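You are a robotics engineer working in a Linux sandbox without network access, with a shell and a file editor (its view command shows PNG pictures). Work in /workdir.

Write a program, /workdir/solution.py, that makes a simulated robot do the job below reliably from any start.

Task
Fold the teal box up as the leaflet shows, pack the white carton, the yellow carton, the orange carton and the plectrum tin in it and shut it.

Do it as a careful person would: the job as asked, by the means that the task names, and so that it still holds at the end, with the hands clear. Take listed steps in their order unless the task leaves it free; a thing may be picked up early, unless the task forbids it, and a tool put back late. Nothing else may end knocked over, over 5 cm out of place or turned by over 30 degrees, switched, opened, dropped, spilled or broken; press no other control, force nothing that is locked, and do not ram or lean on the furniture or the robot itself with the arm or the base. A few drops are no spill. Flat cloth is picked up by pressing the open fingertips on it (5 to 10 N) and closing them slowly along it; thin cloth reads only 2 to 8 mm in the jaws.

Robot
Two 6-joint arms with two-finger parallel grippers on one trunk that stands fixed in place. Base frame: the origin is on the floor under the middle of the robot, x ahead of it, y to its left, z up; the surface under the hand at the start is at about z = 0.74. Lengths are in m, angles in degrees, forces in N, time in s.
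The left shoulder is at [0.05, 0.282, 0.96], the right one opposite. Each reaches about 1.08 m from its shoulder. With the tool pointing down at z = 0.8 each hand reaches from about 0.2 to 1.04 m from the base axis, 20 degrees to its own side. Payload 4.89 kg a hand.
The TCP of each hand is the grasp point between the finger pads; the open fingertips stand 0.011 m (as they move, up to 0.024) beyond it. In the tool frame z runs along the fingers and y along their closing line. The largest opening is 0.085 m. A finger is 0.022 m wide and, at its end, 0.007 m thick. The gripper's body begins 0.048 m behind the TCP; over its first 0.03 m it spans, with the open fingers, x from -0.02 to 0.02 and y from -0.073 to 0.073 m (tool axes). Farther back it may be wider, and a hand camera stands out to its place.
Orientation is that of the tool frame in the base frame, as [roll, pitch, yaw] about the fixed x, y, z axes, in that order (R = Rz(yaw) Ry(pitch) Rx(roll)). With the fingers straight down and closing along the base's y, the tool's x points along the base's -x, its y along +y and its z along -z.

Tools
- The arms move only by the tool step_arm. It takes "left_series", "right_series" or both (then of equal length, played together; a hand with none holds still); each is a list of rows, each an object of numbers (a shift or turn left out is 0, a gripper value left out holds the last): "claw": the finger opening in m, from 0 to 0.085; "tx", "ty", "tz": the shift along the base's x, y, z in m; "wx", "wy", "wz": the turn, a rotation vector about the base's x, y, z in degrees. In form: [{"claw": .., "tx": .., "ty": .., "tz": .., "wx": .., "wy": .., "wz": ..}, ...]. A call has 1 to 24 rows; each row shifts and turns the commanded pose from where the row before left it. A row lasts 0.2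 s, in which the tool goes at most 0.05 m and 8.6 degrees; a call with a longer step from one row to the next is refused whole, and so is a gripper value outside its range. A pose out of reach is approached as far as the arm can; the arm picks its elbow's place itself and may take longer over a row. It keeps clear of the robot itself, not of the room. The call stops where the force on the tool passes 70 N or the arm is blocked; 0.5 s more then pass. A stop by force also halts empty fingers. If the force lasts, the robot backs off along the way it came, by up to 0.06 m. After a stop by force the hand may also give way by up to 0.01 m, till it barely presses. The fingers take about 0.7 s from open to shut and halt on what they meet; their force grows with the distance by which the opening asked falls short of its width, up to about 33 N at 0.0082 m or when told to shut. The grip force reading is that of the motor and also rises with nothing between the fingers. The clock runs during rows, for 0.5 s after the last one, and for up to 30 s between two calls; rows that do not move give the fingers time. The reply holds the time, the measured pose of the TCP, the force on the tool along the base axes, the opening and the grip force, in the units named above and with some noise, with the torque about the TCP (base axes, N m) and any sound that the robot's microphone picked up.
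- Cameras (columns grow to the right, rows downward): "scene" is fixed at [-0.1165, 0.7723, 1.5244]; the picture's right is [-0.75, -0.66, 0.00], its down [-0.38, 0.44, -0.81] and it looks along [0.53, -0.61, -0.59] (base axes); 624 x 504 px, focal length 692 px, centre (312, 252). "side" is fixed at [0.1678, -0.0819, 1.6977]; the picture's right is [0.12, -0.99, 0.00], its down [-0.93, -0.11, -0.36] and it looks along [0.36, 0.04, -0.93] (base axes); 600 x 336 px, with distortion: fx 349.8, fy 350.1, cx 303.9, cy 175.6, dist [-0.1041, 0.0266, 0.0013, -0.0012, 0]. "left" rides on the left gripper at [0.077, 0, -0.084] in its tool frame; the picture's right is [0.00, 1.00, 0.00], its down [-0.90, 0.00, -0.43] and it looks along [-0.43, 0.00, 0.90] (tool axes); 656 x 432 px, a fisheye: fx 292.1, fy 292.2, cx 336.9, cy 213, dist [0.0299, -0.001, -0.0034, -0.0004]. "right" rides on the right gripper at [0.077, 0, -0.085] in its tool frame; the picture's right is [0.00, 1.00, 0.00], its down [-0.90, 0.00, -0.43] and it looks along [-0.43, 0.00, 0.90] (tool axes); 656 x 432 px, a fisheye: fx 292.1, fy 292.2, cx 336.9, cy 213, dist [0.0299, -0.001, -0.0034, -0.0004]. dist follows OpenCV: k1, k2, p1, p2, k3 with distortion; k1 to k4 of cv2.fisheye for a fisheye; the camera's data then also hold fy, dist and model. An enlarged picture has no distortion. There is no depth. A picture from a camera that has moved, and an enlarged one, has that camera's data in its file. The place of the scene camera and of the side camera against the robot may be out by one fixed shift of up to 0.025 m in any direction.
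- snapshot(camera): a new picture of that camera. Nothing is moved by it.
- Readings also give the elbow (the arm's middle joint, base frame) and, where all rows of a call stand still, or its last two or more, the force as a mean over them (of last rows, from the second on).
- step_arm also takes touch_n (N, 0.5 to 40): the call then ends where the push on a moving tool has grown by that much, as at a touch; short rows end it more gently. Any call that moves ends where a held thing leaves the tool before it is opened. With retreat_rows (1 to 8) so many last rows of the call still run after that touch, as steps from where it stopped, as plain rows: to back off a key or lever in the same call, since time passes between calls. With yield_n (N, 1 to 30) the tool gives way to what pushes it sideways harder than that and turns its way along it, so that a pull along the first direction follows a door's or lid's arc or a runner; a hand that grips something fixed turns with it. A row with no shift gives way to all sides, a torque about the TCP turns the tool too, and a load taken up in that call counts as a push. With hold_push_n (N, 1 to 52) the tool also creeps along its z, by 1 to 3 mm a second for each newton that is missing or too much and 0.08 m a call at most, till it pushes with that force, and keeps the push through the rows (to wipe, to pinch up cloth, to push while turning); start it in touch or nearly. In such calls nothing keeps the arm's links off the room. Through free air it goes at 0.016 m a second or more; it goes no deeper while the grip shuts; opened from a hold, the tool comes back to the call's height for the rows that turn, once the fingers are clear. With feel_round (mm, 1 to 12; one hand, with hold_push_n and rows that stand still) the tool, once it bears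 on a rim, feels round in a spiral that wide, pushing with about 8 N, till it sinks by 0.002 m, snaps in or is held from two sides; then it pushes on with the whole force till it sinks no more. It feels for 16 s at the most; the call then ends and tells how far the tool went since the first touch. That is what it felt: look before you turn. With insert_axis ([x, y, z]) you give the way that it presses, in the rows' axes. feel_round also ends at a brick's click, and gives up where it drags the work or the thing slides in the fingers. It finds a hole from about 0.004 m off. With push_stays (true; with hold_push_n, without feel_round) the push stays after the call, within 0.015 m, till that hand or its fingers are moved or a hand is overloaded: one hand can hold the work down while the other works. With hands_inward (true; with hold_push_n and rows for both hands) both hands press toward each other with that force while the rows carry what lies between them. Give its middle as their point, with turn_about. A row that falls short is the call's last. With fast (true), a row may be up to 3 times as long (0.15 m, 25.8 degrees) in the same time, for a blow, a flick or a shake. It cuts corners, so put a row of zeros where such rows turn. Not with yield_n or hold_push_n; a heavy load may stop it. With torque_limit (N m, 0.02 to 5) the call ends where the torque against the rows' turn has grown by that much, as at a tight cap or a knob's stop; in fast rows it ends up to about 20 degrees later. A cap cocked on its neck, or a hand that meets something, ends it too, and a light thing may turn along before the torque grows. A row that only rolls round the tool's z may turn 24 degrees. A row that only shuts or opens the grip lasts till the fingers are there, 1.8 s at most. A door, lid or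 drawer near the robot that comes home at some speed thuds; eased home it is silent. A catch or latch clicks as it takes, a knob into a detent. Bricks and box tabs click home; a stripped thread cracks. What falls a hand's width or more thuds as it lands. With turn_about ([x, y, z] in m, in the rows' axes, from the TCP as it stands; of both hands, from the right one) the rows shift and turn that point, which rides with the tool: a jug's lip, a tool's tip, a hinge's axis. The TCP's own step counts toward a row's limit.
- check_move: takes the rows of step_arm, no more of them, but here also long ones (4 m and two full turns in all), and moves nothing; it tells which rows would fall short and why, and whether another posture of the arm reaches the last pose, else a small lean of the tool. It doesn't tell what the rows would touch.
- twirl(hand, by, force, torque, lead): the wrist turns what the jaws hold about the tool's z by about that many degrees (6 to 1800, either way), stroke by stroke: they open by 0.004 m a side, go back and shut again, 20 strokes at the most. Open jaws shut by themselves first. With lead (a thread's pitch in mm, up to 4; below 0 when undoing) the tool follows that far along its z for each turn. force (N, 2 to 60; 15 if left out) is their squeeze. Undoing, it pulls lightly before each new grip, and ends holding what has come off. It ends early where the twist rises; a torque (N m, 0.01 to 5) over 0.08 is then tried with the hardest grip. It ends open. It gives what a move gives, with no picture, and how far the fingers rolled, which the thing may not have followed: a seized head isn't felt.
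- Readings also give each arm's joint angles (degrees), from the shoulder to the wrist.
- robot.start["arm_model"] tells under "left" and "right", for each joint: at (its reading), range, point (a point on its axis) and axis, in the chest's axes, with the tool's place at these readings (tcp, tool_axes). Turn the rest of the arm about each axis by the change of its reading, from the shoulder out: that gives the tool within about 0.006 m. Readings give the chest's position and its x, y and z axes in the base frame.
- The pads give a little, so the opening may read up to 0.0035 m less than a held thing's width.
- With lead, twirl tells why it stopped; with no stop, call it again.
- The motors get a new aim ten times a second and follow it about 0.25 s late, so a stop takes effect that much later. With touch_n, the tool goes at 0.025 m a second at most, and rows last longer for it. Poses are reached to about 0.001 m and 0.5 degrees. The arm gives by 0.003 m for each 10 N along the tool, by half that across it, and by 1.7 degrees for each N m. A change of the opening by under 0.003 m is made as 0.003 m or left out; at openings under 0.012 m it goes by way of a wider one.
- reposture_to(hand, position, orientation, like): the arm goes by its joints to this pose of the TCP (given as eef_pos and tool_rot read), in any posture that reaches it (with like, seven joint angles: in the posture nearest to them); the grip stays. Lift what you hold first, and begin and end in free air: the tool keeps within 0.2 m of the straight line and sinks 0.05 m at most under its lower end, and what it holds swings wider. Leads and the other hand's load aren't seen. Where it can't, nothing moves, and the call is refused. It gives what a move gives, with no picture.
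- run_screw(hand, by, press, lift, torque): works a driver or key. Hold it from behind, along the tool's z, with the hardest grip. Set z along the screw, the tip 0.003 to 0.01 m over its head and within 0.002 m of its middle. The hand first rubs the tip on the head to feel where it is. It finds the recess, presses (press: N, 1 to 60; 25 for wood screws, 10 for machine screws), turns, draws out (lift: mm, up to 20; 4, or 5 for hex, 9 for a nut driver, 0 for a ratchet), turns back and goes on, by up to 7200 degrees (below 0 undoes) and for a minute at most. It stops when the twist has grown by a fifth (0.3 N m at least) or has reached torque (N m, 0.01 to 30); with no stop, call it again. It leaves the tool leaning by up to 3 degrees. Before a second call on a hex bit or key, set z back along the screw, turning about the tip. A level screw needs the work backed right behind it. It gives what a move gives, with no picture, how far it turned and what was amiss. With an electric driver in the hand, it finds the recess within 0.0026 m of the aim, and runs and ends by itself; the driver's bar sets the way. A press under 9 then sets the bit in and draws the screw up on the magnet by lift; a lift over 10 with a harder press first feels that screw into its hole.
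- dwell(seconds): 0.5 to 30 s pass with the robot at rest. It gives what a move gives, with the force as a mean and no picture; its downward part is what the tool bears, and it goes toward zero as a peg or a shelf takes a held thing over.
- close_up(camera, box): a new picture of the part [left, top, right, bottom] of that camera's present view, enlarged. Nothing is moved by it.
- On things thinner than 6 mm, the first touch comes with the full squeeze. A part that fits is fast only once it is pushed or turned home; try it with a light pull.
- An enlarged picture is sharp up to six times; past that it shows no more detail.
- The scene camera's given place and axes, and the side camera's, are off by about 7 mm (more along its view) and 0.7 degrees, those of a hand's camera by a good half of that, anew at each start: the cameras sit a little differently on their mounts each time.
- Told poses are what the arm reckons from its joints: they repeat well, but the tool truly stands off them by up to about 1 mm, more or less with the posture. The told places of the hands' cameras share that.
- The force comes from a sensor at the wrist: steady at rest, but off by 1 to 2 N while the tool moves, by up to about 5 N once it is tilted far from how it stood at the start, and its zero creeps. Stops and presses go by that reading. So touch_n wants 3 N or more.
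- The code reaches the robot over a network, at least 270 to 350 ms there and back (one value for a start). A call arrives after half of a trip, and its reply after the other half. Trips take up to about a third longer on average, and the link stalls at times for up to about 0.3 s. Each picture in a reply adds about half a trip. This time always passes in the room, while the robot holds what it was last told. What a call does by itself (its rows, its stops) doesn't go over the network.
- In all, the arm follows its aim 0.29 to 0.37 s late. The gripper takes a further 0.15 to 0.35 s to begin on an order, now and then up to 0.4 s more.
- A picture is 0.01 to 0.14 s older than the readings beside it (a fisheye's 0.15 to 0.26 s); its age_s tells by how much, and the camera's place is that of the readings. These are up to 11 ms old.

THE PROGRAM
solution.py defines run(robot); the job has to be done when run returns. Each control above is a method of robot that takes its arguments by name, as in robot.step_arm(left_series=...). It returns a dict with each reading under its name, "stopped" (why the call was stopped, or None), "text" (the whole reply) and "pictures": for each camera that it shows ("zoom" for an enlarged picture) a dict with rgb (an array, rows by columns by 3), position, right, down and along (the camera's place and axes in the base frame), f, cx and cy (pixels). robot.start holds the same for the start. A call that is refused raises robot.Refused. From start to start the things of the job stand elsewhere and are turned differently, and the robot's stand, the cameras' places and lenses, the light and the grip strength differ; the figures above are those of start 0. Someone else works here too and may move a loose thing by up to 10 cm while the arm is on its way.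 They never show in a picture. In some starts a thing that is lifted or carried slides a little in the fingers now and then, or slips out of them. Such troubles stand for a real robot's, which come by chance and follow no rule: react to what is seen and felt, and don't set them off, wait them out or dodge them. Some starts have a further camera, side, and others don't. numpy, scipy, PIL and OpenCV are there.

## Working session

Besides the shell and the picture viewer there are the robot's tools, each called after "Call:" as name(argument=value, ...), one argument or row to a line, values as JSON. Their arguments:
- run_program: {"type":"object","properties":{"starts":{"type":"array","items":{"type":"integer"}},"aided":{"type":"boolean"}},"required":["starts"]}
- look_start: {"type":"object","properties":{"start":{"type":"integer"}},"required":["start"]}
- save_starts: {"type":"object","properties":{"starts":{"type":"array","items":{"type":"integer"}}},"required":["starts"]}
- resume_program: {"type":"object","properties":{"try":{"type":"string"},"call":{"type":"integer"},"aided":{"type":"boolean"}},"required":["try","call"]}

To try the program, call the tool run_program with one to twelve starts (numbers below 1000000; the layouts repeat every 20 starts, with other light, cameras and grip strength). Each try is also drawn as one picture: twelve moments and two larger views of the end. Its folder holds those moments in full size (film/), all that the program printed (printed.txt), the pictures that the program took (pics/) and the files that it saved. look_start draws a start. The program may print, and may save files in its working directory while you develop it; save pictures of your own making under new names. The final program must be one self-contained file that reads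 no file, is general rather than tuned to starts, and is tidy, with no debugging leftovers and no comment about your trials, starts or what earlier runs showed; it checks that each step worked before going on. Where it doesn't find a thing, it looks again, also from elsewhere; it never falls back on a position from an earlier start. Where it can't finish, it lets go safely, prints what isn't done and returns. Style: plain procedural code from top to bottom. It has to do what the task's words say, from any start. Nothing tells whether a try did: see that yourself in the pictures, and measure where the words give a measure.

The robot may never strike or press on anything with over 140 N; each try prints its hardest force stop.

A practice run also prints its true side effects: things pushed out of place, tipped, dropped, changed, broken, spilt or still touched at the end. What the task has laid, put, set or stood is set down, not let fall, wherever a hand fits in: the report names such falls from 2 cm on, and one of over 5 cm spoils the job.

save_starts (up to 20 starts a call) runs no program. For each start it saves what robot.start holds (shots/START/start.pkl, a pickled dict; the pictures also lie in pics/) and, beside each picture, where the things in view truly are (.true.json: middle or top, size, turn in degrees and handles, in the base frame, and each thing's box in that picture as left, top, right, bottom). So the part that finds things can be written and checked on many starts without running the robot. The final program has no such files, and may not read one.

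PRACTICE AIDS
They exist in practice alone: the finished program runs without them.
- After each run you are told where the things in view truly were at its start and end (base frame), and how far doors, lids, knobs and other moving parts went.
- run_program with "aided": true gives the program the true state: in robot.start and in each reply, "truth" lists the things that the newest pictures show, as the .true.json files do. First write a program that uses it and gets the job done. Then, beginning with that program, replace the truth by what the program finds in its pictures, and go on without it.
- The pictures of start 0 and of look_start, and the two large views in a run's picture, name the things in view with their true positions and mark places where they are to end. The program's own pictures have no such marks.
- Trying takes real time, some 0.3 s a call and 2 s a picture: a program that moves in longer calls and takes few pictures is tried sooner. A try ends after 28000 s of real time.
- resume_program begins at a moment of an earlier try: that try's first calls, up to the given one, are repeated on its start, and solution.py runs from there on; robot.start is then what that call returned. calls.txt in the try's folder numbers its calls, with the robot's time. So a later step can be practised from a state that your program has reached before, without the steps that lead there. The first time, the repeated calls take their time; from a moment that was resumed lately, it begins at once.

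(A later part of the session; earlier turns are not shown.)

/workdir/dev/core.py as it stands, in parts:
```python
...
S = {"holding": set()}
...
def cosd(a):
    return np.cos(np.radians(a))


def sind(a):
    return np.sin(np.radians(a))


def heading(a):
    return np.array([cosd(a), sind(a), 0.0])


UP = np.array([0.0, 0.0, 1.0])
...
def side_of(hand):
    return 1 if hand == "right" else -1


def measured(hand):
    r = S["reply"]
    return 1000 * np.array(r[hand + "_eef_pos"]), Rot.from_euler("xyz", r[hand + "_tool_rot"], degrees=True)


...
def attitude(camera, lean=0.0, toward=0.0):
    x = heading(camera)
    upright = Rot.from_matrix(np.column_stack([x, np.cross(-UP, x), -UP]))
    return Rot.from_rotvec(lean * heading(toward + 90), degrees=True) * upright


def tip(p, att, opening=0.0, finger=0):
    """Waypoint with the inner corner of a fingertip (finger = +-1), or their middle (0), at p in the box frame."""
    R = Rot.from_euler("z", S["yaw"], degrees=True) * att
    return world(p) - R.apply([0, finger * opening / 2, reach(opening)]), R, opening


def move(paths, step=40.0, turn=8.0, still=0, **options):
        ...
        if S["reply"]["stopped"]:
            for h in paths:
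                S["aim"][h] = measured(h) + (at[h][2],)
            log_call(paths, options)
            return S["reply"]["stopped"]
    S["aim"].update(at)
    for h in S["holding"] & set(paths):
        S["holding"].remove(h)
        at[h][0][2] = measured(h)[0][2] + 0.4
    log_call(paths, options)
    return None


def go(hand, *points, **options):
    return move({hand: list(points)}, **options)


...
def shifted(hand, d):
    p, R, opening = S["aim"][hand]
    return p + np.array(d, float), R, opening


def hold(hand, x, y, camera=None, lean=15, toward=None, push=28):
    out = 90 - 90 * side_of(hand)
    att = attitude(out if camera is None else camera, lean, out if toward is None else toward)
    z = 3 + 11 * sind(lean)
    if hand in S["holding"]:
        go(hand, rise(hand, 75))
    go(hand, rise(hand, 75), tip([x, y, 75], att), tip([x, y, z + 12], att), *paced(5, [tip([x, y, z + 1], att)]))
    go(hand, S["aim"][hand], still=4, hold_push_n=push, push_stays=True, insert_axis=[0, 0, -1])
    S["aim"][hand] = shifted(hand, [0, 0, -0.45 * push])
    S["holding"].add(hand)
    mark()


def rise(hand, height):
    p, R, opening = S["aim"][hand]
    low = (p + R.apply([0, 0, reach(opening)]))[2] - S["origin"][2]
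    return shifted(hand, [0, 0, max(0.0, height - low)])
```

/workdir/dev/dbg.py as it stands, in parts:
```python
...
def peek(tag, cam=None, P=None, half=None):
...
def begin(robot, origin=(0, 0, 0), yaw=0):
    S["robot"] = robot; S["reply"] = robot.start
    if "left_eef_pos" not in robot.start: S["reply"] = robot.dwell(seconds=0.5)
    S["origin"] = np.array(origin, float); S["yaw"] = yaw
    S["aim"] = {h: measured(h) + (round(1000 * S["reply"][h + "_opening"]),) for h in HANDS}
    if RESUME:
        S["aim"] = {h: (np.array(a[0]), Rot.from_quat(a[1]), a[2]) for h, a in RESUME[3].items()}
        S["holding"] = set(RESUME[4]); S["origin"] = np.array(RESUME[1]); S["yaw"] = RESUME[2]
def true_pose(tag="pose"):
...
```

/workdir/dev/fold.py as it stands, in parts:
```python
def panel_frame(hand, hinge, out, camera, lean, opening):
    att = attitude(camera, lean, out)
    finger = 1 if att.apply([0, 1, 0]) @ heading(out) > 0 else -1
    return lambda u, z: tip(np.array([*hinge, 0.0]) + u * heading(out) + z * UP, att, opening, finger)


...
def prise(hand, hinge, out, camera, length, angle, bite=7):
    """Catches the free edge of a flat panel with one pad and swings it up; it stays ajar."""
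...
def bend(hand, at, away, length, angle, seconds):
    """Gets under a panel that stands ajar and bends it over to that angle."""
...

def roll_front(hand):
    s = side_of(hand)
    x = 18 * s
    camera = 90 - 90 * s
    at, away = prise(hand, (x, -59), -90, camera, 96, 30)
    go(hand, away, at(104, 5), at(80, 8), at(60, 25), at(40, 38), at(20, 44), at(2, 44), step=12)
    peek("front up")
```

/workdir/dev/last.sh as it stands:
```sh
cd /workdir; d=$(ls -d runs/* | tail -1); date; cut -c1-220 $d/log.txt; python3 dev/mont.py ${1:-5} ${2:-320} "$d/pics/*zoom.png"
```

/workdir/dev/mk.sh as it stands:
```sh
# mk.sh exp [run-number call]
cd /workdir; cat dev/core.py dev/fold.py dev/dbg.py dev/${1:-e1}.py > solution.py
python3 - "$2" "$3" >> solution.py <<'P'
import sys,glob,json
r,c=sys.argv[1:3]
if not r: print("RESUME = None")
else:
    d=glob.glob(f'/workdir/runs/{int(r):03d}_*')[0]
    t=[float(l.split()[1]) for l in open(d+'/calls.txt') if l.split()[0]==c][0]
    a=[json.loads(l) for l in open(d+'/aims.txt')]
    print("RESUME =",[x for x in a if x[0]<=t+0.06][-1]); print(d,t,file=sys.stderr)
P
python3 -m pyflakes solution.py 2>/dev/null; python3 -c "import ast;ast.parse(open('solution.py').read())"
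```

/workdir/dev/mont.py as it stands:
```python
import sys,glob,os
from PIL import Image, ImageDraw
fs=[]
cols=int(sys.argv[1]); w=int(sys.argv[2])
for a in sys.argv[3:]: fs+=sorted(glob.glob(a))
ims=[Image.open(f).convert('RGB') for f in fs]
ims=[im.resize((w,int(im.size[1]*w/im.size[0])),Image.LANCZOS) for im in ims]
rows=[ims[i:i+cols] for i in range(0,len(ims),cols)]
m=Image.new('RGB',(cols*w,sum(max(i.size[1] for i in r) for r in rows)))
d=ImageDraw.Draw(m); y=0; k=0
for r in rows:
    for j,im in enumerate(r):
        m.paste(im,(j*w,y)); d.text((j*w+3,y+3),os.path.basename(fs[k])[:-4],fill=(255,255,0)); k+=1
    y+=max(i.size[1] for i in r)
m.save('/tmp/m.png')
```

```bash
cd /workdir; sh dev/last.sh 3 500
```

```text
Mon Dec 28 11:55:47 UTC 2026
t=109.7 r tip [  19.1 -143.5    8.7] err [1.1 0.8 0.5] F [-0.7 -0.   0. ] o 36.7 
t=111.5 r tip [  19.1 -143.7    4.2] err [0. 0. 0.] F [-0.1 -0.6  0.2] o 36.7 STOP stopped in row 4 (right hand): the force on the tool changed by as much as was asked; the commanded pose now l 
t=113.6 r tip [  18.  -133.4    4.1] err [-0.  -2.9  0.5] F [  2.2 -10.1   3.9] o 37.6 
t=114.9 r tip [  18.2 -132.7    3.9] err [ 0.2 -3.7  0.3] F [  2.8 -12.8   4.4] o 37.9 
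z0 0.3 r 87.4
t=117.8 r tip [  17.4 -116.9   47.8] err [-0.5  0.1 -0.2] F [ 0.  -0.8  0.1] o 36.7 
  <prised> ([0.577, 0.079, 0.741], -90.0, 0) LS=71.6 IW=-0.4 WT=-0.4 FW=0.6 LFE=84.2 RFE=83.9
t=120.9 r tip [  17.6 -144.1    7.9] err [-0.4  0.2 -0.3] F [-0.2 -0.2  0.1] o 36.7 
t=122.8 r tip [  17.7 -144.4    4.2] err [0. 0. 0.] F [-0.3 -0.5  0.5] o 36.7 STOP stopped in row 4 (right hand): the force on the tool changed by as much as was asked; the commanded pose now l 
t=124.9 r tip [  17.9 -132.3    3.9] err [-0.2 -1.7  0.3] F [ 1.9 -8.4  2.7] o 37.6 
t=126.2 r tip [  17.9 -131.6    4.1] err [-0.1 -3.6  0.5] F [  2.6 -12.2   3.7] o 37.9 
t=127.4 r tip [  18.  -131.3    4.1] err [-0.  -4.3  0.5] F [  2.4 -12.9   3.8] o 37.9 
t=128.8 r tip [  18.4 -130.4    3.9] err [ 0.3 -4.3  0.2] F [  1.5 -14.6   4.2] o 38.4 
z0 0.3 r 84.4
t=131.7 r tip [  18.  -116.6   46.3] err [-0.  -2.  -0.2] F [ 0.2 -8.1  2. ] o 37.6 
  <prised> ([0.579, 0.079, 0.741], -90.0, 0) IW=13.8 LS=71.6 WT=14.9 FW=13.0 LFE=84.2 RFE=83.9
t=137.2 r tip [ 17.7 -42.9  47. ] err [-0.4  0.5 -0.2] F [-0.2 -0.7 -0.3] o 36.7 
  <front up> ([0.579, 0.079, 0.741], -90.0, 0) LS=71.6 RFE=83.9 FW=0.8 LFE=84.2 RS=71.0
```

```bash
cd /workdir; python3 - <<'E'
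s=open('/workdir/dev/core.py').read()
s=s.replace('''def hold(hand, x, y, camera=None, lean=15, toward=None, push=28):
    out = 90 - 90 * side_of(hand)
    att = attitude(out if camera is None else camera, lean, out if toward is None else toward)
''','''def hold(hand, x, y, against=None, lean=15, push=30):
    out = 90 - 90 * side_of(hand)
    att = attitude(out, lean, out)
    axis = -UP - [0.15, 0, 0] + (0 if against is None else 0.15 * heading(against + S["yaw"]))
''').replace('insert_axis=[0, 0, -1])\n    S["aim"][hand] = shifted(hand, [0, 0, -0.45 * push])','insert_axis=axis.tolist())\n    S["aim"][hand] = shifted(hand, 0.45 * push * axis)')
s=s.replace('''        at[h][0][2] = measured(h)[0][2] + 0.4
''','''        S["aim"][h] = (measured(h)[0] + 0.4 * UP,) + at[h][1:]
''')
open('/workdir/dev/core.py','w').write(s)
s=open('/workdir/dev/fold.py').read()
s=s[:s.index('def roll_front')]+'''def start_roll(hand):
    s = side_of(hand)
    at, away = prise(hand, (18 * s, -107.5), -90, 90 - 90 * s, 47.5, 55)
    bend(hand, at, away, 47.5, 100, 0)


def roll_front(hand):
    s = side_of(hand)
    camera = 90 - 90 * s

    def ray(a):
        return np.array([0, -cosd(a), sind(a)])

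    def at(wall, roll, lean, opening, r=30, off=0):
        p = np.array([18 * s, -59, 1.5]) + 45.2 * ray(wall) + 6.7 * ray(wall + roll / 2) + r * ray(wall + roll) + (1.5 + off) * ray(wall + roll - 90)
        att = attitude(camera, lean, -90)
        if wall + roll < 180 - lean:
            p -= 6.5 * att.apply([0, 1, 0]) * np.sign(att.apply([0, 1, 0])[1])
        return tip(p, att, opening, np.sign(att.apply([0, 1, 0])[1]))

    first = at(0, 48, 15, 42, off=12)
    go(hand, rise(hand, 75), (first[0] + [0, 0, 60],) + first[1:], first)
    go(hand, at(0, 68, 20, 42), at(15, 68, 25, 42), at(30, 68, 30, 42), at(45, 68, 30, 42), at(60, 68, 30, 42), at(75, 68, 30, 42), at(90, 68, 30, 42), step=9)
    peek("front up")
    go(hand, at(90, 80, 30, 42), at(90, 90, 30, 42), step=5)
    peek("90")
    go(hand, at(90, 105, 22, 39), at(90, 120, 15, 35), step=3)
    peek("120")
    go(hand, at(90, 135, 7, 30), at(90, 150, 0, 24), step=3)
    peek("150")
    go(hand, at(90, 160, 0, 19), at(90, 170, 0, 14), step=2, still=2)
    peek("170")
    go(hand, at(90, 180, 0, 0, off=-4.8), step=2, still=4)
    peek("180")
    p, R, o = S["aim"][hand]
    go(hand, (p, R, 40), still=4)
    go(hand, rise(hand, 75))
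    peek("free")
'''
open('/workdir/dev/fold.py','w').write(s)
E
cat > dev/e2.py <<'E'
def run(robot):
    begin(robot)
    hold("left", -55, -82, -90)
    start_roll("right")
    hold("left", -50, 25, -90)
    true_pose()
    roll_front("right")
E
sh dev/mk.sh e2 19 45
```

```text
/workdir/runs/019_start14 105.6
```

```bash
cd /workdir; sed -i 's/def hold(hand, x, y, against=None, lean=15, push=30):/def hold(hand, x, y, against=None, camera=None, lean=15, push=30):/; s/att = attitude(out, lean, out)/att = attitude(out if camera is None else camera, lean, out)/; s/z = 3 + 11 \* sind(lean)/z = 3 + 9 * sind(lean)/' dev/core.py; sed -i 's/hold("left", -55, -82, -90)/hold("left", -55, -86, -90, -90)/' dev/e2.py; sh dev/mk.sh e2 19 45
```

```text
/workdir/runs/019_start14 105.6
```

Call:
resume_program(
  try="runs/019_start14",
  call=45,
  aided=true,
)

```text
start 14: the program ran to its end; ended at 170 s after 33 calls; force stops 0; side effects: po box is still touched; picture: runs/021_start14/film.png
truly, at the start (base frame, m): teal box middle [0.545, 0.079, 0.741], turned -90.0 degrees; white carton middle [0.551, 0.324, 0.75], turned 2.0 degrees; teal box inside top [0.546, 0.079, 0.743], turned -90.0 degrees; yellow carton middle [0.644, 0.361, 0.75], turned -96.0 degrees; orange carton middle [0.617, -0.242, 0.75], turned 21.0 degrees; plectrum tin middle [0.573, -0.141, 0.748], turned -16.0 degrees; teal box left side middle [0.545, 0.194, 0.741], turned to 0.0 degrees (shut 90.0, open 0.0); teal box left back ear middle [0.626, 0.193, 0.741], turned to 0.0 degrees (shut 90.0, open 0.0); teal box left front ear middle [0.461, 0.194, 0.741], turned to -0.0 degrees (shut 90.0, open 0.0); teal box left lid wing middle [0.706, 0.182, 0.741], turned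 to 0.0 degrees (shut 90.0, open 0.0); teal box right back ear middle [0.625, -0.035, 0.741], turned to 0.0 degrees (shut 90.0, open 0.0); teal box right lid wing middle [0.705, -0.025, 0.741], turned to 0.0 degrees (shut 90.0, open 0.0); teal box right side middle [0.544, -0.035, 0.741], turned to 0.0 degrees (shut 90.0, open 0.0); teal box back wall middle [0.626, 0.079, 0.741], turned to -0.0 degrees (shut 90.0, open 0.0); teal box front wall middle [0.463, 0.08, 0.741], turned to -0.0 degrees (shut 90.0, open 0.0); teal box right front ear middle [0.46, -0.034, 0.741], turned to -0.0 degrees (shut 90.0, open 0.0)
truly, at the end (base frame, m): teal box middle [0.578, 0.083, 0.741], turned -88.0 degrees; white carton middle [0.551, 0.324, 0.75], turned 2.0 degrees; teal box inside top [0.579, 0.083, 0.743], turned -88.0 degrees; yellow carton middle [0.644, 0.361, 0.75], turned -96.0 degrees; orange carton middle [0.617, -0.242, 0.75], turned 21.0 degrees; plectrum tin middle [0.573, -0.141, 0.748], turned -16.0 degrees; teal box left side middle [0.575, 0.182, 0.763], turned to 71.6 degrees (shut 90.0, open 0.0); teal box left back ear middle [0.656, 0.184, 0.763], turned to 0.0 degrees (shut 90.0, open 0.0); teal box back wall middle [0.659, 0.086, 0.741], turned to 0.0 degrees (shut 90.0, open 0.0); teal box left front ear middle [0.517, 0.153, 0.772], turned to 84.2 degrees (shut 90.0, open 0.0); teal box right front ear middle [0.521, 0.009, 0.772], turned to 83.9 degrees (shut 90.0, open 0.0); teal box front wall middle [0.496, 0.081, 0.742], turned to -0.0 degrees (shut 90.0, open 0.0); teal box wall top middle [0.47, 0.08, 0.743], turned to 31.6 degrees (shut 90.0, open 0.0); teal box inner wall middle [0.448, 0.079, 0.756], turned to -1.5 degrees (shut 90.0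, open 0.0); teal box right side middle [0.58, -0.016, 0.763], turned to 71.0 degrees (shut 90.0, open 0.0); teal box lid middle [0.736, 0.088, 0.742], turned to 0.0 degrees (shut 90.0, open 0.0)
truly, parts that move: teal box left side turns from 90 (shut) to 0 (open) degrees: 0 at the start, 0 to 71.6 on the way, 71.6 at the end; teal box left back ear turns from 90 (shut) to 0 (open) degrees: 0 at the start, 0 to 0 on the way, 0 at the end; teal box left front ear turns from 90 (shut) to 0 (open) degrees: -0 at the start, -0 to 84.2 on the way, 84.2 at the end; teal box left lid wing turns from 90 (shut) to 0 (open) degrees: 0 at the start, 0 to 0 on the way, 0 at the end; teal box right back ear turns from 90 (shut) to 0 (open) degrees: 0 at the start, 0 to 0 on the way, 0 at the end; teal box right lid wing turns from 90 (shut) to 0 (open) degrees: 0 at the start, 0 to 0 on the way, 0 at the end; teal box right side turns from 90 (shut) to 0 (open) degrees: 0 at the start, 0 to 71 on the way, 71 at the end; teal box back wall turns from 90 (shut) to 0 (open) degrees: -0 at the start, -0 to -0 on the way, 0 at the end
```

```bash
cd /workdir; sh dev/last.sh 4 400
```

```text
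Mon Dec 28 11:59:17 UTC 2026
t=107.3 l tip [-50.2  24.3  74.9] err [ 0.   0.  -0.4] F [-0.6 -0.  -0.5] o 0.0 
t=112.0 l tip [-54.7 -85.9   6.2] err [ 0.2  0.2 -0.1] F [-0.5  0.3  0.2] o 0.0 
t=114.1 l tip [-54.7 -86.3   3. ] err [ 0.1 -0.5 -3.4] F [-2.   1.6 21.8] o 0.0 
t=118.3 r tip [  18.7 -142.8    7.9] err [ 0.7  1.6 -0.3] F [-0.2 -0.8  0. ] o 36.7 
t=120.1 r tip [  18.8 -143.7    4.4] err [0. 0. 0.] F [-0.4 -0.6  0.1] o 36.7 STOP stopped in row 4 (right hand): the force on the tool changed by as much as was asked; the commanded pose now l 
t=122.2 r tip [  18.4 -133.9    4. ] err [ 0.5 -3.3  0.2] F [  1.5 -12.1   3.4] o 37.9 
z0 0.5 r 40.5
t=125.0 r tip [  18.7 -116.2   39.9] err [ 0.7 -2.9  1.7] F [  4.  -12.2   6.7] o 37.9 
  <prised> ([0.576, 0.081, 0.742], -90.0, 0) LFE=84.2 IW=14.9 WT=34.6 RFE=83.9 LS=71.6 RS=71.0
t=131.5 r tip [ 17.7 -86.2  36.9] err [-0.2 -0.5  0.1] F [-0.9 -5.1  1.7] o 37.2 
  <bent> ([0.576, 0.081, 0.742], -90.0, 0) LFE=84.2 IW=11.1 WT=79.1 RFE=83.9 LS=71.6 RS=71.0
t=134.5 r tip [  17.6 -127.2   78.5] err [-0.3  0.6  0.3] F [-0.8 -0.7 -0.3] o 36.7 
  <let go> ([0.578, 0.083, 0.742], -88.0, 0) LFE=84.2 WT=41.7 IW=0.9 LS=71.6 RFE=83.9 RS=71.0
t=136.7 l tip [-54.2 -90.9  72.9] err [ 0.   0.  -0.4] F [-0.6  0.8  0.2] o 0.0 
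t=141.4 l tip [-49.8  24.7   6.4] err [ 0.4 -0.3  0.1] F [-0.3 -0.2  0.1] o 0.0 
t=143.5 l tip [-50.   24.3   5.4] err [ 0.1 -1.  -0.9] F [-0.9  0.7 22.6] o 0.0 
  <pose> ([0.578, 0.083, 0.741], -88.0, 0) LS=71.6 IW=0.9 LFE=84.2 WT=41.7 RFE=83.9
t=146.1 r tip [  17.9 -166.8   10.7] err [-0.1  0.2  0.5] F [ 0.5 -0.1  1.1] o 41.5 
t=151.0 r tip [ 18.3 -45.8  54.3] err [ 0.4  0.4 -0.1] F [-0.7 -1.4 -0.2] o 41.5 
  <front up> ([0.578, 0.083, 0.741], -88.0, 0) LS=71.6 RFE=83.9 LFE=84.2 WT=31.6 IW=-1.5 RS=71.0
t=153.7 r tip [ 17.7 -41.6  42.2] err [-0.2  0.8 -0.2] F [-0.6 -1.3 -0.1] o 41.5 
  <90> ([0.578, 0.083, 0.741], -88.0, 0) LS=71.6 RFE=83.9 WT=31.6 LFE=84.2 IW=-1.5 RS=71.0
t=156.2 r tip [ 18.3 -42.5  31.6] err [ 0.3  0.9 -0.2] F [-0.4 -0.8  0.2] o 35.5 
  <120> ([0.578, 0.083, 0.741], -88.0, 0) LS=71.6 RFE=83.9 WT=31.6 LFE=84.2 IW=-1.5 RS=71.0
t=158.8 r tip [ 17.7 -47.6  22.4] err [-0.2  0.6 -0.8] F [-0.1  0.3  0. ] o 24.4 
  <150> ([0.578, 0.083, 0.741], -88.0, 0) LS=71.6 RFE=83.9 WT=31.6 LFE=84.2 IW=-1.5 RS=71.0
t=161.6 r tip [ 17.6 -52.3  17.8] err [-0.3  0.2 -0.2] F [-0.1  0.6  0.4] o 14.4 
  <170> ([0.578, 0.083, 0.741], -88.0, 0) LS=71.6 RFE=83.9 WT=31.6 LFE=84.2 IW=-1.5 RS=71.0
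t=164.5 r tip [ 17.6 -55.2  16. ] err [-0.3  0.3 -0.7] F [0.  0.5 0.4] o 0.0 
  <180> ([0.578, 0.083, 0.741], -88.0, 0) LS=71.6 RFE=83.9 WT=31.6 IW=-1.5 LFE=84.2 RS=71.0
t=167.8 r tip [ 18.3 -54.9  18.2] err [ 0.4  0.6 -0.2] F [-0.2  0.4  0.3] o 40.0 
t=169.3 r tip [ 17.6 -55.5  74.6] err [-0.3 -0.  -0.4] F [ 0.1 -0.  -0.3] o 40.0 
  <free> ([0.578, 0.083, 0.741], -88.0, 0) LS=71.6 LFE=84.2 RFE=83.9 WT=31.6 IW=-1.5 RS=71.0
```

View /tmp/m.png

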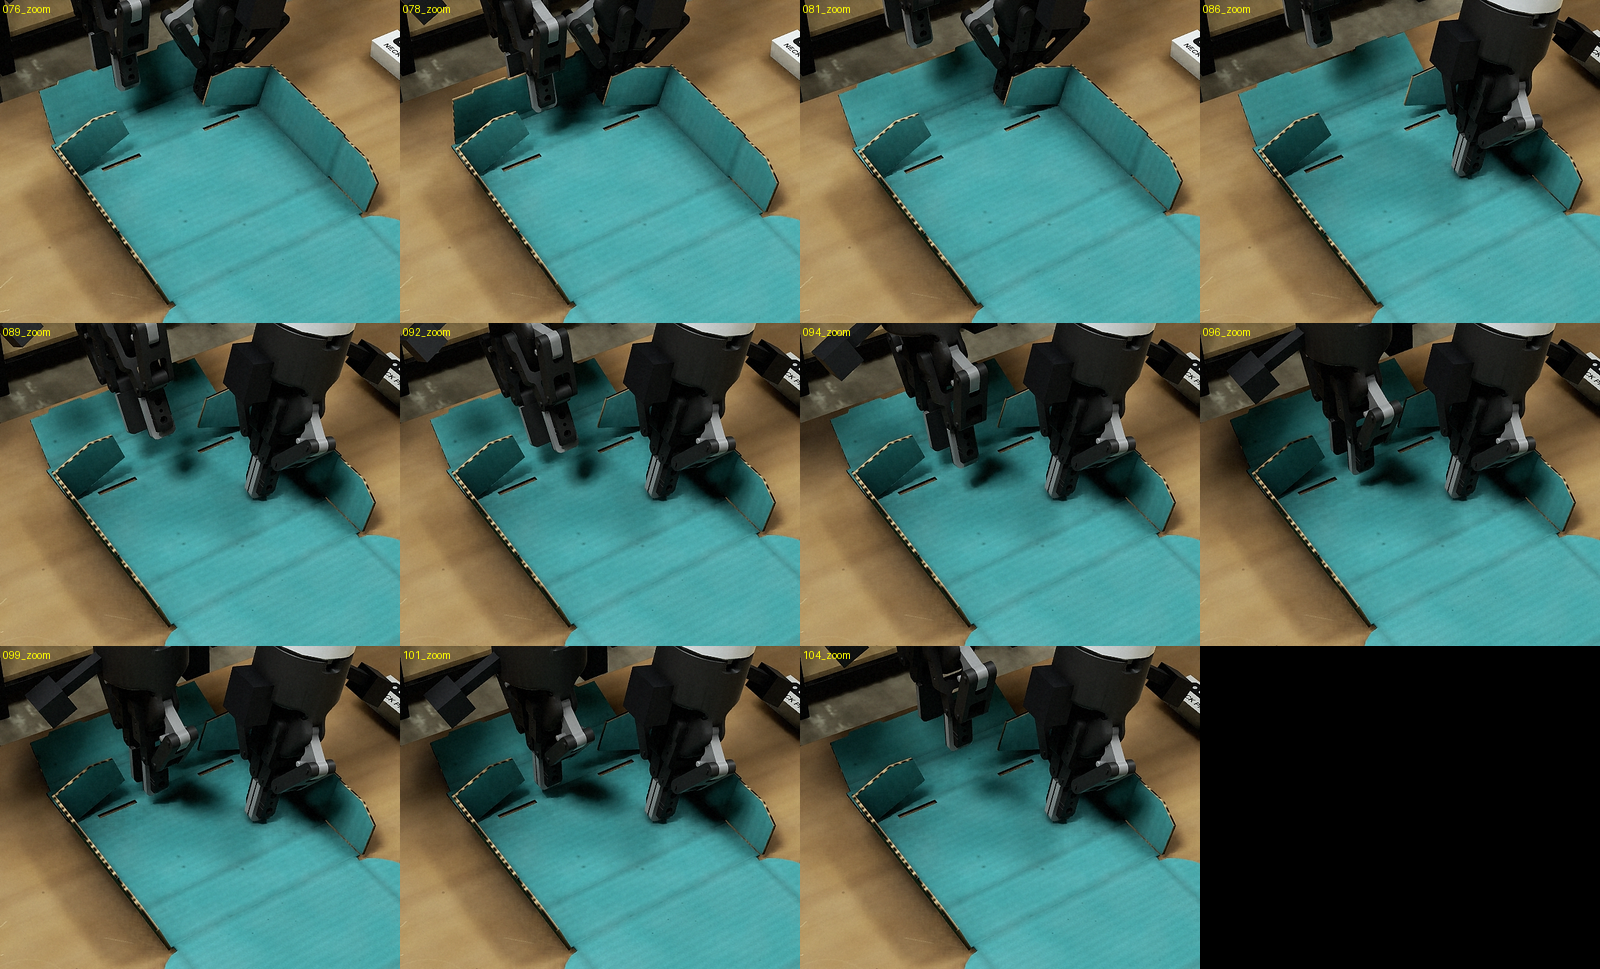

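```bash
cd /workdir; python3 - <<'E'
s=open('/workdir/dev/fold.py').read()
a=s.index('    first = at(0, 48'); b=s.index('    go(hand, at(90, 80')
s=s[:a]+'''    outer = panel_frame(hand, (18 * s, -59), -90, camera, 10, 42)
    go(hand, rise(hand, 75), outer(100, 75), outer(100, 18))
    go(hand, outer(72, 20), outer(55, 38), outer(40, 52), outer(20, 62), outer(-5, 62), outer(-20, 56), step=10)
    peek("pass 1")
    go(hand, outer(0, 66), outer(42, 66), outer(48, 105), step=20)
    peek("back")
    first = at(45, 40, 30, 42, off=14)
    go(hand, (first[0] + [0, 0, 45],) + first[1:], first)
    go(hand, at(48, 50, 30, 42), at(60, 58, 30, 42), at(75, 60, 30, 42), at(90, 68, 30, 42), step=9)
    peek("front up")
'''+s[b:]
open('/workdir/dev/fold.py','w').write(s)
E
grep -n " 14[3-5]\.[0-9] s" runs/021_start14/calls.txt
cat > dev/e2.py <<'E'
def run(robot):
    begin(robot)
    roll_front("right")
E
sh dev/mk.sh e2 21 62; tail -1 solution.py | cut -c1-100
```

```text
61:61 143.5 s step_arm
62:62 143.9 s close_up
RESUME = [143.5, [578.0, 83.0, 740.0], -88.14082099917226, {'left': [[595.7194454997715, 134.8943538/workdir/runs/021_start14 143.9
```

Call:
resume_program(
  try="runs/021_start14",
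  call=62,
  aided=true,
)

```text
start 14: the program ran to its end; ended at 179 s after 22 calls; force stops 0; side effects: po box is still touched; picture: runs/022_start14/film.png
truly, at the start (base frame, m): teal box middle [0.545, 0.079, 0.741], turned -90.0 degrees; white carton middle [0.551, 0.324, 0.75], turned 2.0 degrees; teal box inside top [0.546, 0.079, 0.743], turned -90.0 degrees; yellow carton middle [0.644, 0.361, 0.75], turned -96.0 degrees; orange carton middle [0.617, -0.242, 0.75], turned 21.0 degrees; plectrum tin middle [0.573, -0.141, 0.748], turned -16.0 degrees; teal box left side middle [0.545, 0.194, 0.741], turned to 0.0 degrees (shut 90.0, open 0.0); teal box left back ear middle [0.626, 0.193, 0.741], turned to 0.0 degrees (shut 90.0, open 0.0); teal box left front ear middle [0.461, 0.194, 0.741], turned to -0.0 degrees (shut 90.0, open 0.0); teal box left lid wing middle [0.706, 0.182, 0.741], turned to 0.0 degrees (shut 90.0, open 0.0); teal box right back ear middle [0.625, -0.035, 0.741], turned to 0.0 degrees (shut 90.0, open 0.0); teal box right lid wing middle [0.705, -0.025, 0.741], turned to 0.0 degrees (shut 90.0, open 0.0); teal box right side middle [0.544, -0.035, 0.741], turned to 0.0 degrees (shut 90.0, open 0.0); teal box back wall middle [0.626, 0.079, 0.741], turned to -0.0 degrees (shut 90.0, open 0.0); teal box front wall middle [0.463, 0.08, 0.741], turned to -0.0 degrees (shut 90.0, open 0.0); teal box right front ear middle [0.46, -0.034, 0.741], turned to -0.0 degrees (shut 90.0, open 0.0)
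truly, at the end (base frame, m): teal box middle [0.577, 0.083, 0.741], turned -88.0 degrees; white carton middle [0.551, 0.324, 0.75], turned 2.0 degrees; teal box inside top [0.579, 0.083, 0.743], turned -88.0 degrees; yellow carton middle [0.644, 0.361, 0.75], turned -96.0 degrees; orange carton middle [0.617, -0.242, 0.75], turned 21.0 degrees; plectrum tin middle [0.573, -0.141, 0.748], turned -16.0 degrees; teal box left side middle [0.574, 0.182, 0.763], turned to 71.6 degrees (shut 90.0, open 0.0); teal box left back ear middle [0.655, 0.184, 0.763], turned to 0.0 degrees (shut 90.0, open 0.0); teal box back wall middle [0.659, 0.086, 0.741], turned to 0.0 degrees (shut 90.0, open 0.0); teal box left front ear middle [0.517, 0.153, 0.772], turned to 84.2 degrees (shut 90.0, open 0.0); teal box right front ear middle [0.521, 0.009, 0.772], turned to 83.9 degrees (shut 90.0, open 0.0); teal box front wall middle [0.496, 0.081, 0.742], turned to 2.1 degrees (shut 90.0, open 0.0); teal box inner wall middle [0.453, 0.079, 0.764], turned to 0.0 degrees (shut 90.0, open 0.0); teal box wall top middle [0.471, 0.08, 0.746], turned to 42.9 degrees (shut 90.0, open 0.0); teal box right side middle [0.58, -0.016, 0.763], turned to 71.0 degrees (shut 90.0, open 0.0); teal box lid middle [0.735, 0.088, 0.742], turned to 0.0 degrees (shut 90.0, open 0.0)
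truly, parts that move: teal box left side turns from 90 (shut) to 0 (open) degrees: 0 at the start, 0 to 71.6 on the way, 71.6 at the end; teal box left back ear turns from 90 (shut) to 0 (open) degrees: 0 at the start, 0 to 0 on the way, 0 at the end; teal box left front ear turns from 90 (shut) to 0 (open) degrees: -0 at the start, -0 to 84.2 on the way, 84.2 at the end; teal box left lid wing turns from 90 (shut) to 0 (open) degrees: 0 at the start, 0 to 0 on the way, 0 at the end; teal box right back ear turns from 90 (shut) to 0 (open) degrees: 0 at the start, 0 to 0 on the way, 0 at the end; teal box right lid wing turns from 90 (shut) to 0 (open) degrees: 0 at the start, 0 to 0 on the way, 0 at the end; teal box right side turns from 90 (shut) to 0 (open) degrees: 0 at the start, 0 to 71 on the way, 71 at the end; teal box back wall turns from 90 (shut) to 0 (open) degrees: -0 at the start, -0 to -0 on the way, 0 at the end
```

```bash
cd /workdir; sh dev/last.sh 4 400
```

```text
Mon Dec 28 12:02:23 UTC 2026
t=145.9 r tip [  17.6 -138.3   21.9] err [-0.3 -0.   0.4] F [-0.1 -0.4  0.5] o 41.5 
t=150.5 r tip [ 17.1 -17.9  59.9] err [-0.8  0.4  0.4] F [-0.7 -1.   0.1] o 41.5 
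  <pass 1> ([0.578, 0.083, 0.741], -88.0, 0) LS=71.6 RFE=83.9 LFE=84.2 FW=2.1 RS=71.0 WT=42.9
t=154.3 r tip [ 17.8 -85.7 108.4] err [-0.1  0.6 -0.1] F [-0.4 -0.2 -0.4] o 41.5 
  <back> ([0.578, 0.083, 0.741], -88.0, 0) LS=71.6 LFE=84.2 RFE=83.9 FW=2.1 WT=42.9
t=156.9 r tip [  18.3 -135.5   54.4] err [0.3 0.2 0.2] F [-0.5 -1.1  0. ] o 41.5 
t=160.6 r tip [ 17.8 -45.6  54.4] err [-0.2  0.6  0.1] F [-1.2 -1.4 -0.4] o 41.5 
  <front up> ([0.577, 0.083, 0.741], -88.0, 0) LS=71.6 RFE=83.9 FW=2.1 LFE=84.2 WT=42.9 RS=71.0
t=163.0 r tip [ 18.  -41.5  42.7] err [0.  0.9 0.4] F [-1.  -1.7  0.1] o 41.5 
  <90> ([0.577, 0.083, 0.741], -88.0, 0) LS=71.6 RFE=83.9 FW=2.1 WT=42.9 LFE=84.2 RS=71.0
t=165.6 r tip [ 18.  -42.8  31.8] err [ 0.   0.6 -0. ] F [-0.5 -1.1 -0.2] o 35.5 
  <120> ([0.577, 0.083, 0.741], -88.0, 0) LS=71.6 RFE=83.9 FW=2.1 WT=42.9 LFE=84.2 RS=71.0
t=168.0 r tip [ 18.1 -47.4  23. ] err [ 0.2  0.7 -0.2] F [0.1 0.4 0.2] o 24.4 
  <150> ([0.577, 0.083, 0.741], -88.0, 0) LS=71.6 RFE=83.9 FW=2.1 WT=42.9 LFE=84.2 RS=71.0
t=170.8 r tip [ 17.8 -52.4  18.2] err [-0.3  0.2  0.2] F [-0.1  0.3  0.1] o 14.4 
  <170> ([0.577, 0.083, 0.741], -88.0, 0) LS=71.6 FW=2.1 RFE=83.9 WT=42.9 LFE=84.2 RS=71.0
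t=173.7 r tip [ 17.9 -55.   16.8] err [-0.2  0.6  0.1] F [0.1 0.3 0.2] o 0.0 
  <180> ([0.577, 0.083, 0.741], -88.0, 0) FW=2.1 LS=71.6 RFE=83.9 WT=42.9 LFE=84.2 RS=71.0
t=176.9 r tip [ 18.  -55.4  18.8] err [-0.1  0.2  0.4] F [0.1 0.2 0.2] o 40.0 
t=178.4 r tip [ 18.2 -55.3  75. ] err [ 0.1  0.3 -0. ] F [ 0.2  0.6 -0.1] o 40.0 
  <free> ([0.577, 0.083, 0.741], -88.0, 0) LS=71.6 LFE=84.2 RFE=83.9 FW=2.1 WT=42.9 RS=71.0
```

View /tmp/m.png

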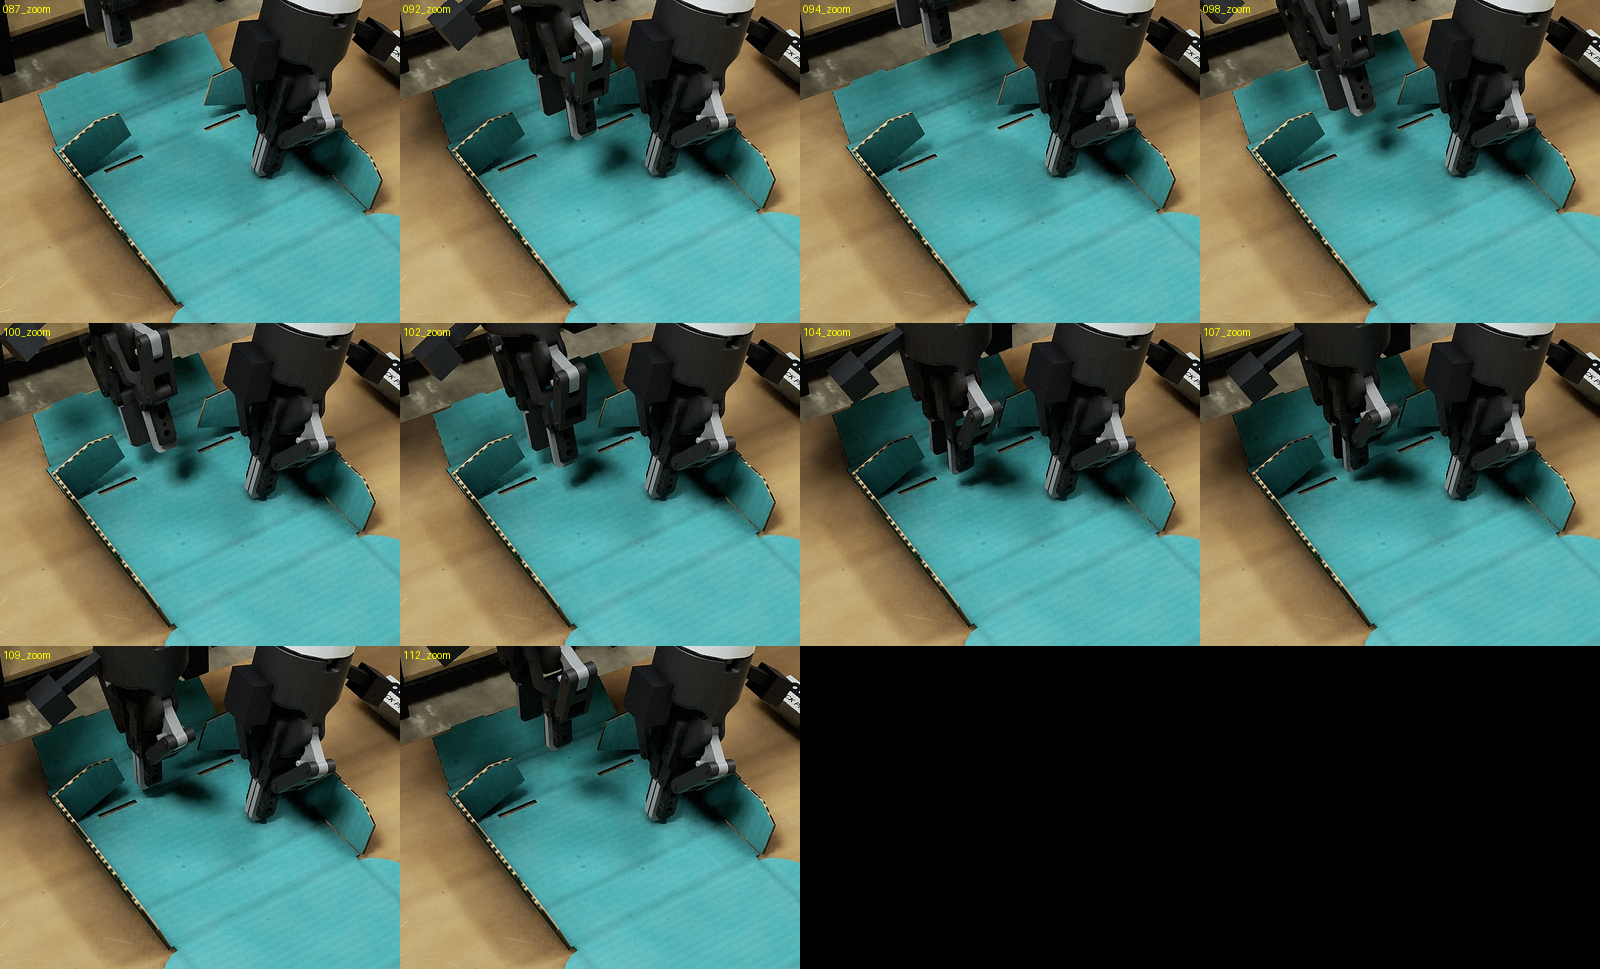

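```bash
cd /workdir; python3 - <<'E'
s=open('/workdir/dev/fold.py').read()
a=s.index('    outer = panel_frame'); b=s.index('    first = at(45')
s=s[:a]+'''    def pinch(wall, slope, opening, r=22):
        return tip(np.array([18 * s, -59, 1.5]) + 45.2 * ray(wall) + r * ray(slope), attitude(camera, 90 - slope, -90), opening)

    go(hand, rise(hand, 75), pinch(0, 70, 70, 75), pinch(0, 70, 70))
    go(hand, pinch(0, 70, 0), still=2)
    peek("pinched")
    go(hand, *[pinch(a, 70 + 0.42 * a, 0) for a in np.linspace(0, 84, 8)[1:]], step=6)
    peek("lifted")
    go(hand, pinch(70, 100, 0), pinch(50, 90, 0), pinch(45, 85, 70), pinch(45, 85, 70, 70), step=15)
    peek("back")
'''+s[b:]
s=s.replace('''    peek("front up")
''','''    if peek("front up").get("teal box front wall", {"now": 90})["now"] < 50: return
''')
open('/workdir/dev/fold.py','w').write(s)
E
sh dev/mk.sh e2 21 62
```

```text
/workdir/runs/021_start14 143.9
```

Call:
resume_program(
  try="runs/021_start14",
  call=62,
  aided=true,
)

```text
start 14: the program ran to its end; ended at 188 s after 24 calls; force stops 0; side effects: po box is still touched; picture: runs/023_start14/film.png
truly, at the start (base frame, m): teal box middle [0.545, 0.079, 0.741], turned -90.0 degrees; white carton middle [0.551, 0.324, 0.75], turned 2.0 degrees; teal box inside top [0.546, 0.079, 0.743], turned -90.0 degrees; yellow carton middle [0.644, 0.361, 0.75], turned -96.0 degrees; orange carton middle [0.617, -0.242, 0.75], turned 21.0 degrees; plectrum tin middle [0.573, -0.141, 0.748], turned -16.0 degrees; teal box left side middle [0.545, 0.194, 0.741], turned to 0.0 degrees (shut 90.0, open 0.0); teal box left back ear middle [0.626, 0.193, 0.741], turned to 0.0 degrees (shut 90.0, open 0.0); teal box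 left front ear middle [0.461, 0.194, 0.741], turned to -0.0 degrees (shut 90.0, open 0.0); teal box left lid wing middle [0.706, 0.182, 0.741], turned to 0.0 degrees (shut 90.0, open 0.0); teal box right back ear middle [0.625, -0.035, 0.741], turned to 0.0 degrees (shut 90.0, open 0.0); teal box right lid wing middle [0.705, -0.025, 0.741], turned to 0.0 degrees (shut 90.0, open 0.0); teal box right side middle [0.544, -0.035, 0.741], turned to 0.0 degrees (shut 90.0, open 0.0); teal box back wall middle [0.626, 0.079, 0.741], turned to -0.0 degrees (shut 90.0, open 0.0); teal box front wall middle [0.463, 0.08, 0.741], turned to -0.0 degrees (shut 90.0, open 0.0); teal box right front ear middle [0.46, -0.034, 0.741], turned to -0.0 degrees (shut 90.0, open 0.0)
truly, at the end (base frame, m): teal box middle [0.599, 0.098, 0.741], turned -73.0 degrees; white carton middle [0.551, 0.324, 0.75], turned 2.0 degrees; teal box inside top [0.601, 0.099, 0.743], turned -73.0 degrees; yellow carton middle [0.644, 0.361, 0.75], turned -96.0 degrees; orange carton middle [0.617, -0.242, 0.75], turned 21.0 degrees; plectrum tin middle [0.573, -0.141, 0.748], turned -16.0 degrees; teal box left side middle [0.571, 0.191, 0.763], turned to 75.0 degrees (shut 90.0, open 0.0); teal box inner wall middle [0.513, 0.072, 0.801], turned to 1.4 degrees (shut 90.0, open 0.0); teal box left front ear middle [0.523, 0.148, 0.771], turned to 84.4 degrees (shut 90.0, open 0.0); teal box back wall middle [0.677, 0.122, 0.742], turned to 0.0 degrees (shut 90.0, open 0.0); teal box left back ear middle [0.648, 0.215, 0.763], turned to 0.0 degrees (shut 90.0, open 0.0); teal box wall top middle [0.512, 0.071, 0.776], turned to 48.3 degrees (shut 90.0, open 0.0); teal box front wall middle [0.527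, 0.076, 0.757], turned to 43.5 degrees (shut 90.0, open 0.0); teal box right front ear middle [0.564, 0.014, 0.771], turned to 84.0 degrees (shut 90.0, open 0.0); teal box right side middle [0.628, 0.005, 0.763], turned to 74.4 degrees (shut 90.0, open 0.0); teal box lid middle [0.751, 0.145, 0.742], turned to -0.0 degrees (shut 90.0, open 0.0)
truly, parts that move: teal box left side turns from 90 (shut) to 0 (open) degrees: 0 at the start, 0 to 76.6 on the way, 75 at the end; teal box left back ear turns from 90 (shut) to 0 (open) degrees: 0 at the start, 0 to 0 on the way, 0 at the end; teal box left front ear turns from 90 (shut) to 0 (open) degrees: -0 at the start, -0 to 106.5 on the way, 84.4 at the end; teal box left lid wing turns from 90 (shut) to 0 (open) degrees: 0 at the start, 0 to 0.1 on the way, 0.1 at the end; teal box right back ear turns from 90 (shut) to 0 (open) degrees: 0 at the start, 0 to 0 on the way, 0 at the end; teal box right lid wing turns from 90 (shut) to 0 (open) degrees: 0 at the start, 0 to 0 on the way, 0 at the end; teal box right side turns from 90 (shut) to 0 (open) degrees: 0 at the start, 0 to 76 on the way, 74.4 at the end; teal box back wall turns from 90 (shut) to 0 (open) degrees: -0 at the start, -0 to 1.5 on the way, 0 at the end
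```

```bash
cd /workdir; sh dev/last.sh 4 400
```

```text
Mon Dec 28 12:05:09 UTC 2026
t=146.1 r tip [  17.9 -111.    22.6] err [-0.2  0.8  0.2] F [-0.4 -1.2  0.4] o 70.8 
t=148.6 r tip [  17.8 -111.4   22.3] err [-0.2  0.2  0.3] F [-1.4 -2.4  0.2] o 2.9 
  <pinched> ([0.578, 0.083, 0.741], -88.0, 0) IW=4.4 WT=60.9 LS=71.6 FW=4.5 RFE=83.9 LFE=84.2 RS=71.0
t=154.8 r tip [ 18.5 -58.1  67.2] err [ 0.5 -0.1 -0.3] F [ 2.2 -1.6 -8.8] o 2.9 
  <lifted> ([0.578, 0.083, 0.743], -88.0, 2) IW=-2.8 WT=23.1 LS=71.6 FW=83.6 RFE=87.2 LFE=87.2 BW=1.5 RS=71.0
t=159.1 r tip [ 17.2 -96.4 103.1] err [-0.7  0.6 -0.2] F [-0.1 -0.3  0.1] o 70.3 
  <back> ([0.577, 0.083, 0.741], -88.0, 0) LS=71.6 IW=-0.8 LFE=84.4 WT=37.1 FW=41.8 RFE=84.0
t=162.9 r tip [  17.9 -134.1   54.6] err [0.  1.5 0.2] F [-0.8 -1.6 -0.1] o 42.4 
t=167.2 r tip [ 17.9 -50.1  58.3] err [-0.1 -3.5  3.7] F [  2.5 -16.5   9.4] o 44.4 
  <front up> ([0.579, 0.084, 0.741], -88.0, 0) IW=2.3 WT=60.8 LS=71.9 FW=77.1 RFE=91.7 LFE=91.2 RS=71.3
t=169.6 r tip [ 17.8 -49.9  55.4] err [-0.  -6.8 12.5] F [  5.1 -28.4  27.6] o 46.8 
  <90> ([0.582, 0.086, 0.741], -85.0, 0) IW=-1.5 WT=59.8 FW=80.3 LS=71.9 RFE=94.5 LFE=94.0 RS=71.3
t=172.9 r tip [ 18.3 -48.8  40.5] err [ 0.5 -5.1  7.8] F [  8.8 -26.3  20.6] o 42.4 
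  <120> ([0.59, 0.093, 0.741], -79.0, 0) WT=60.5 IW=-1.9 FW=79.8 LS=72.1 RFE=94.0 LFE=93.5 RS=71.4
t=175.4 r tip [ 18.3 -52.2  42.7] err [ 0.6 -4.  18.8] F [ 12.7 -27.9  47.5] o 33.1 
  <150> ([0.59, 0.093, 0.741], -78.0, 0) WT=70.0 IW=-4.4 FW=77.1 LS=72.5 RFE=94.9 LFE=94.4 RS=71.8
t=178.3 r tip [ 18.8 -52.3  44.8] err [ 1.2  0.7 26.8] F [ 14.8 -16.7  60.1] o 16.8 
  <170> ([0.59, 0.093, 0.741], -78.0, 0) IW=-1.0 WT=78.2 FW=70.4 LS=73.1 RFE=93.3 LFE=92.6 RS=72.5
t=181.3 r tip [ 18.1 -54.2  46. ] err [ 0.5  1.2 29.3] F [ 16.2 -16.5  64.8] o 0.0 
  <180> ([0.59, 0.093, 0.741], -78.0, 0) WT=90.3 IW=-7.0 FW=75.4 LS=76.6 RFE=107.4 LFE=106.5 RS=76.0
t=185.9 r tip [ 17.8 -53.3  50.7] err [ 0.2  2.1 32.2] F [ 0.9 -1.7  1.6] o 40.8 
t=187.4 r tip [ 18.  -53.8 103.7] err [ 0.4  1.6 28.7] F [-0.2  0.3 -0.1] o 40.0 
  <free> ([0.599, 0.098, 0.741], -73.0, 0) LS=75.0 IW=1.4 LFE=84.4 WT=48.3 FW=43.5 RFE=84.0 RS=74.4
```

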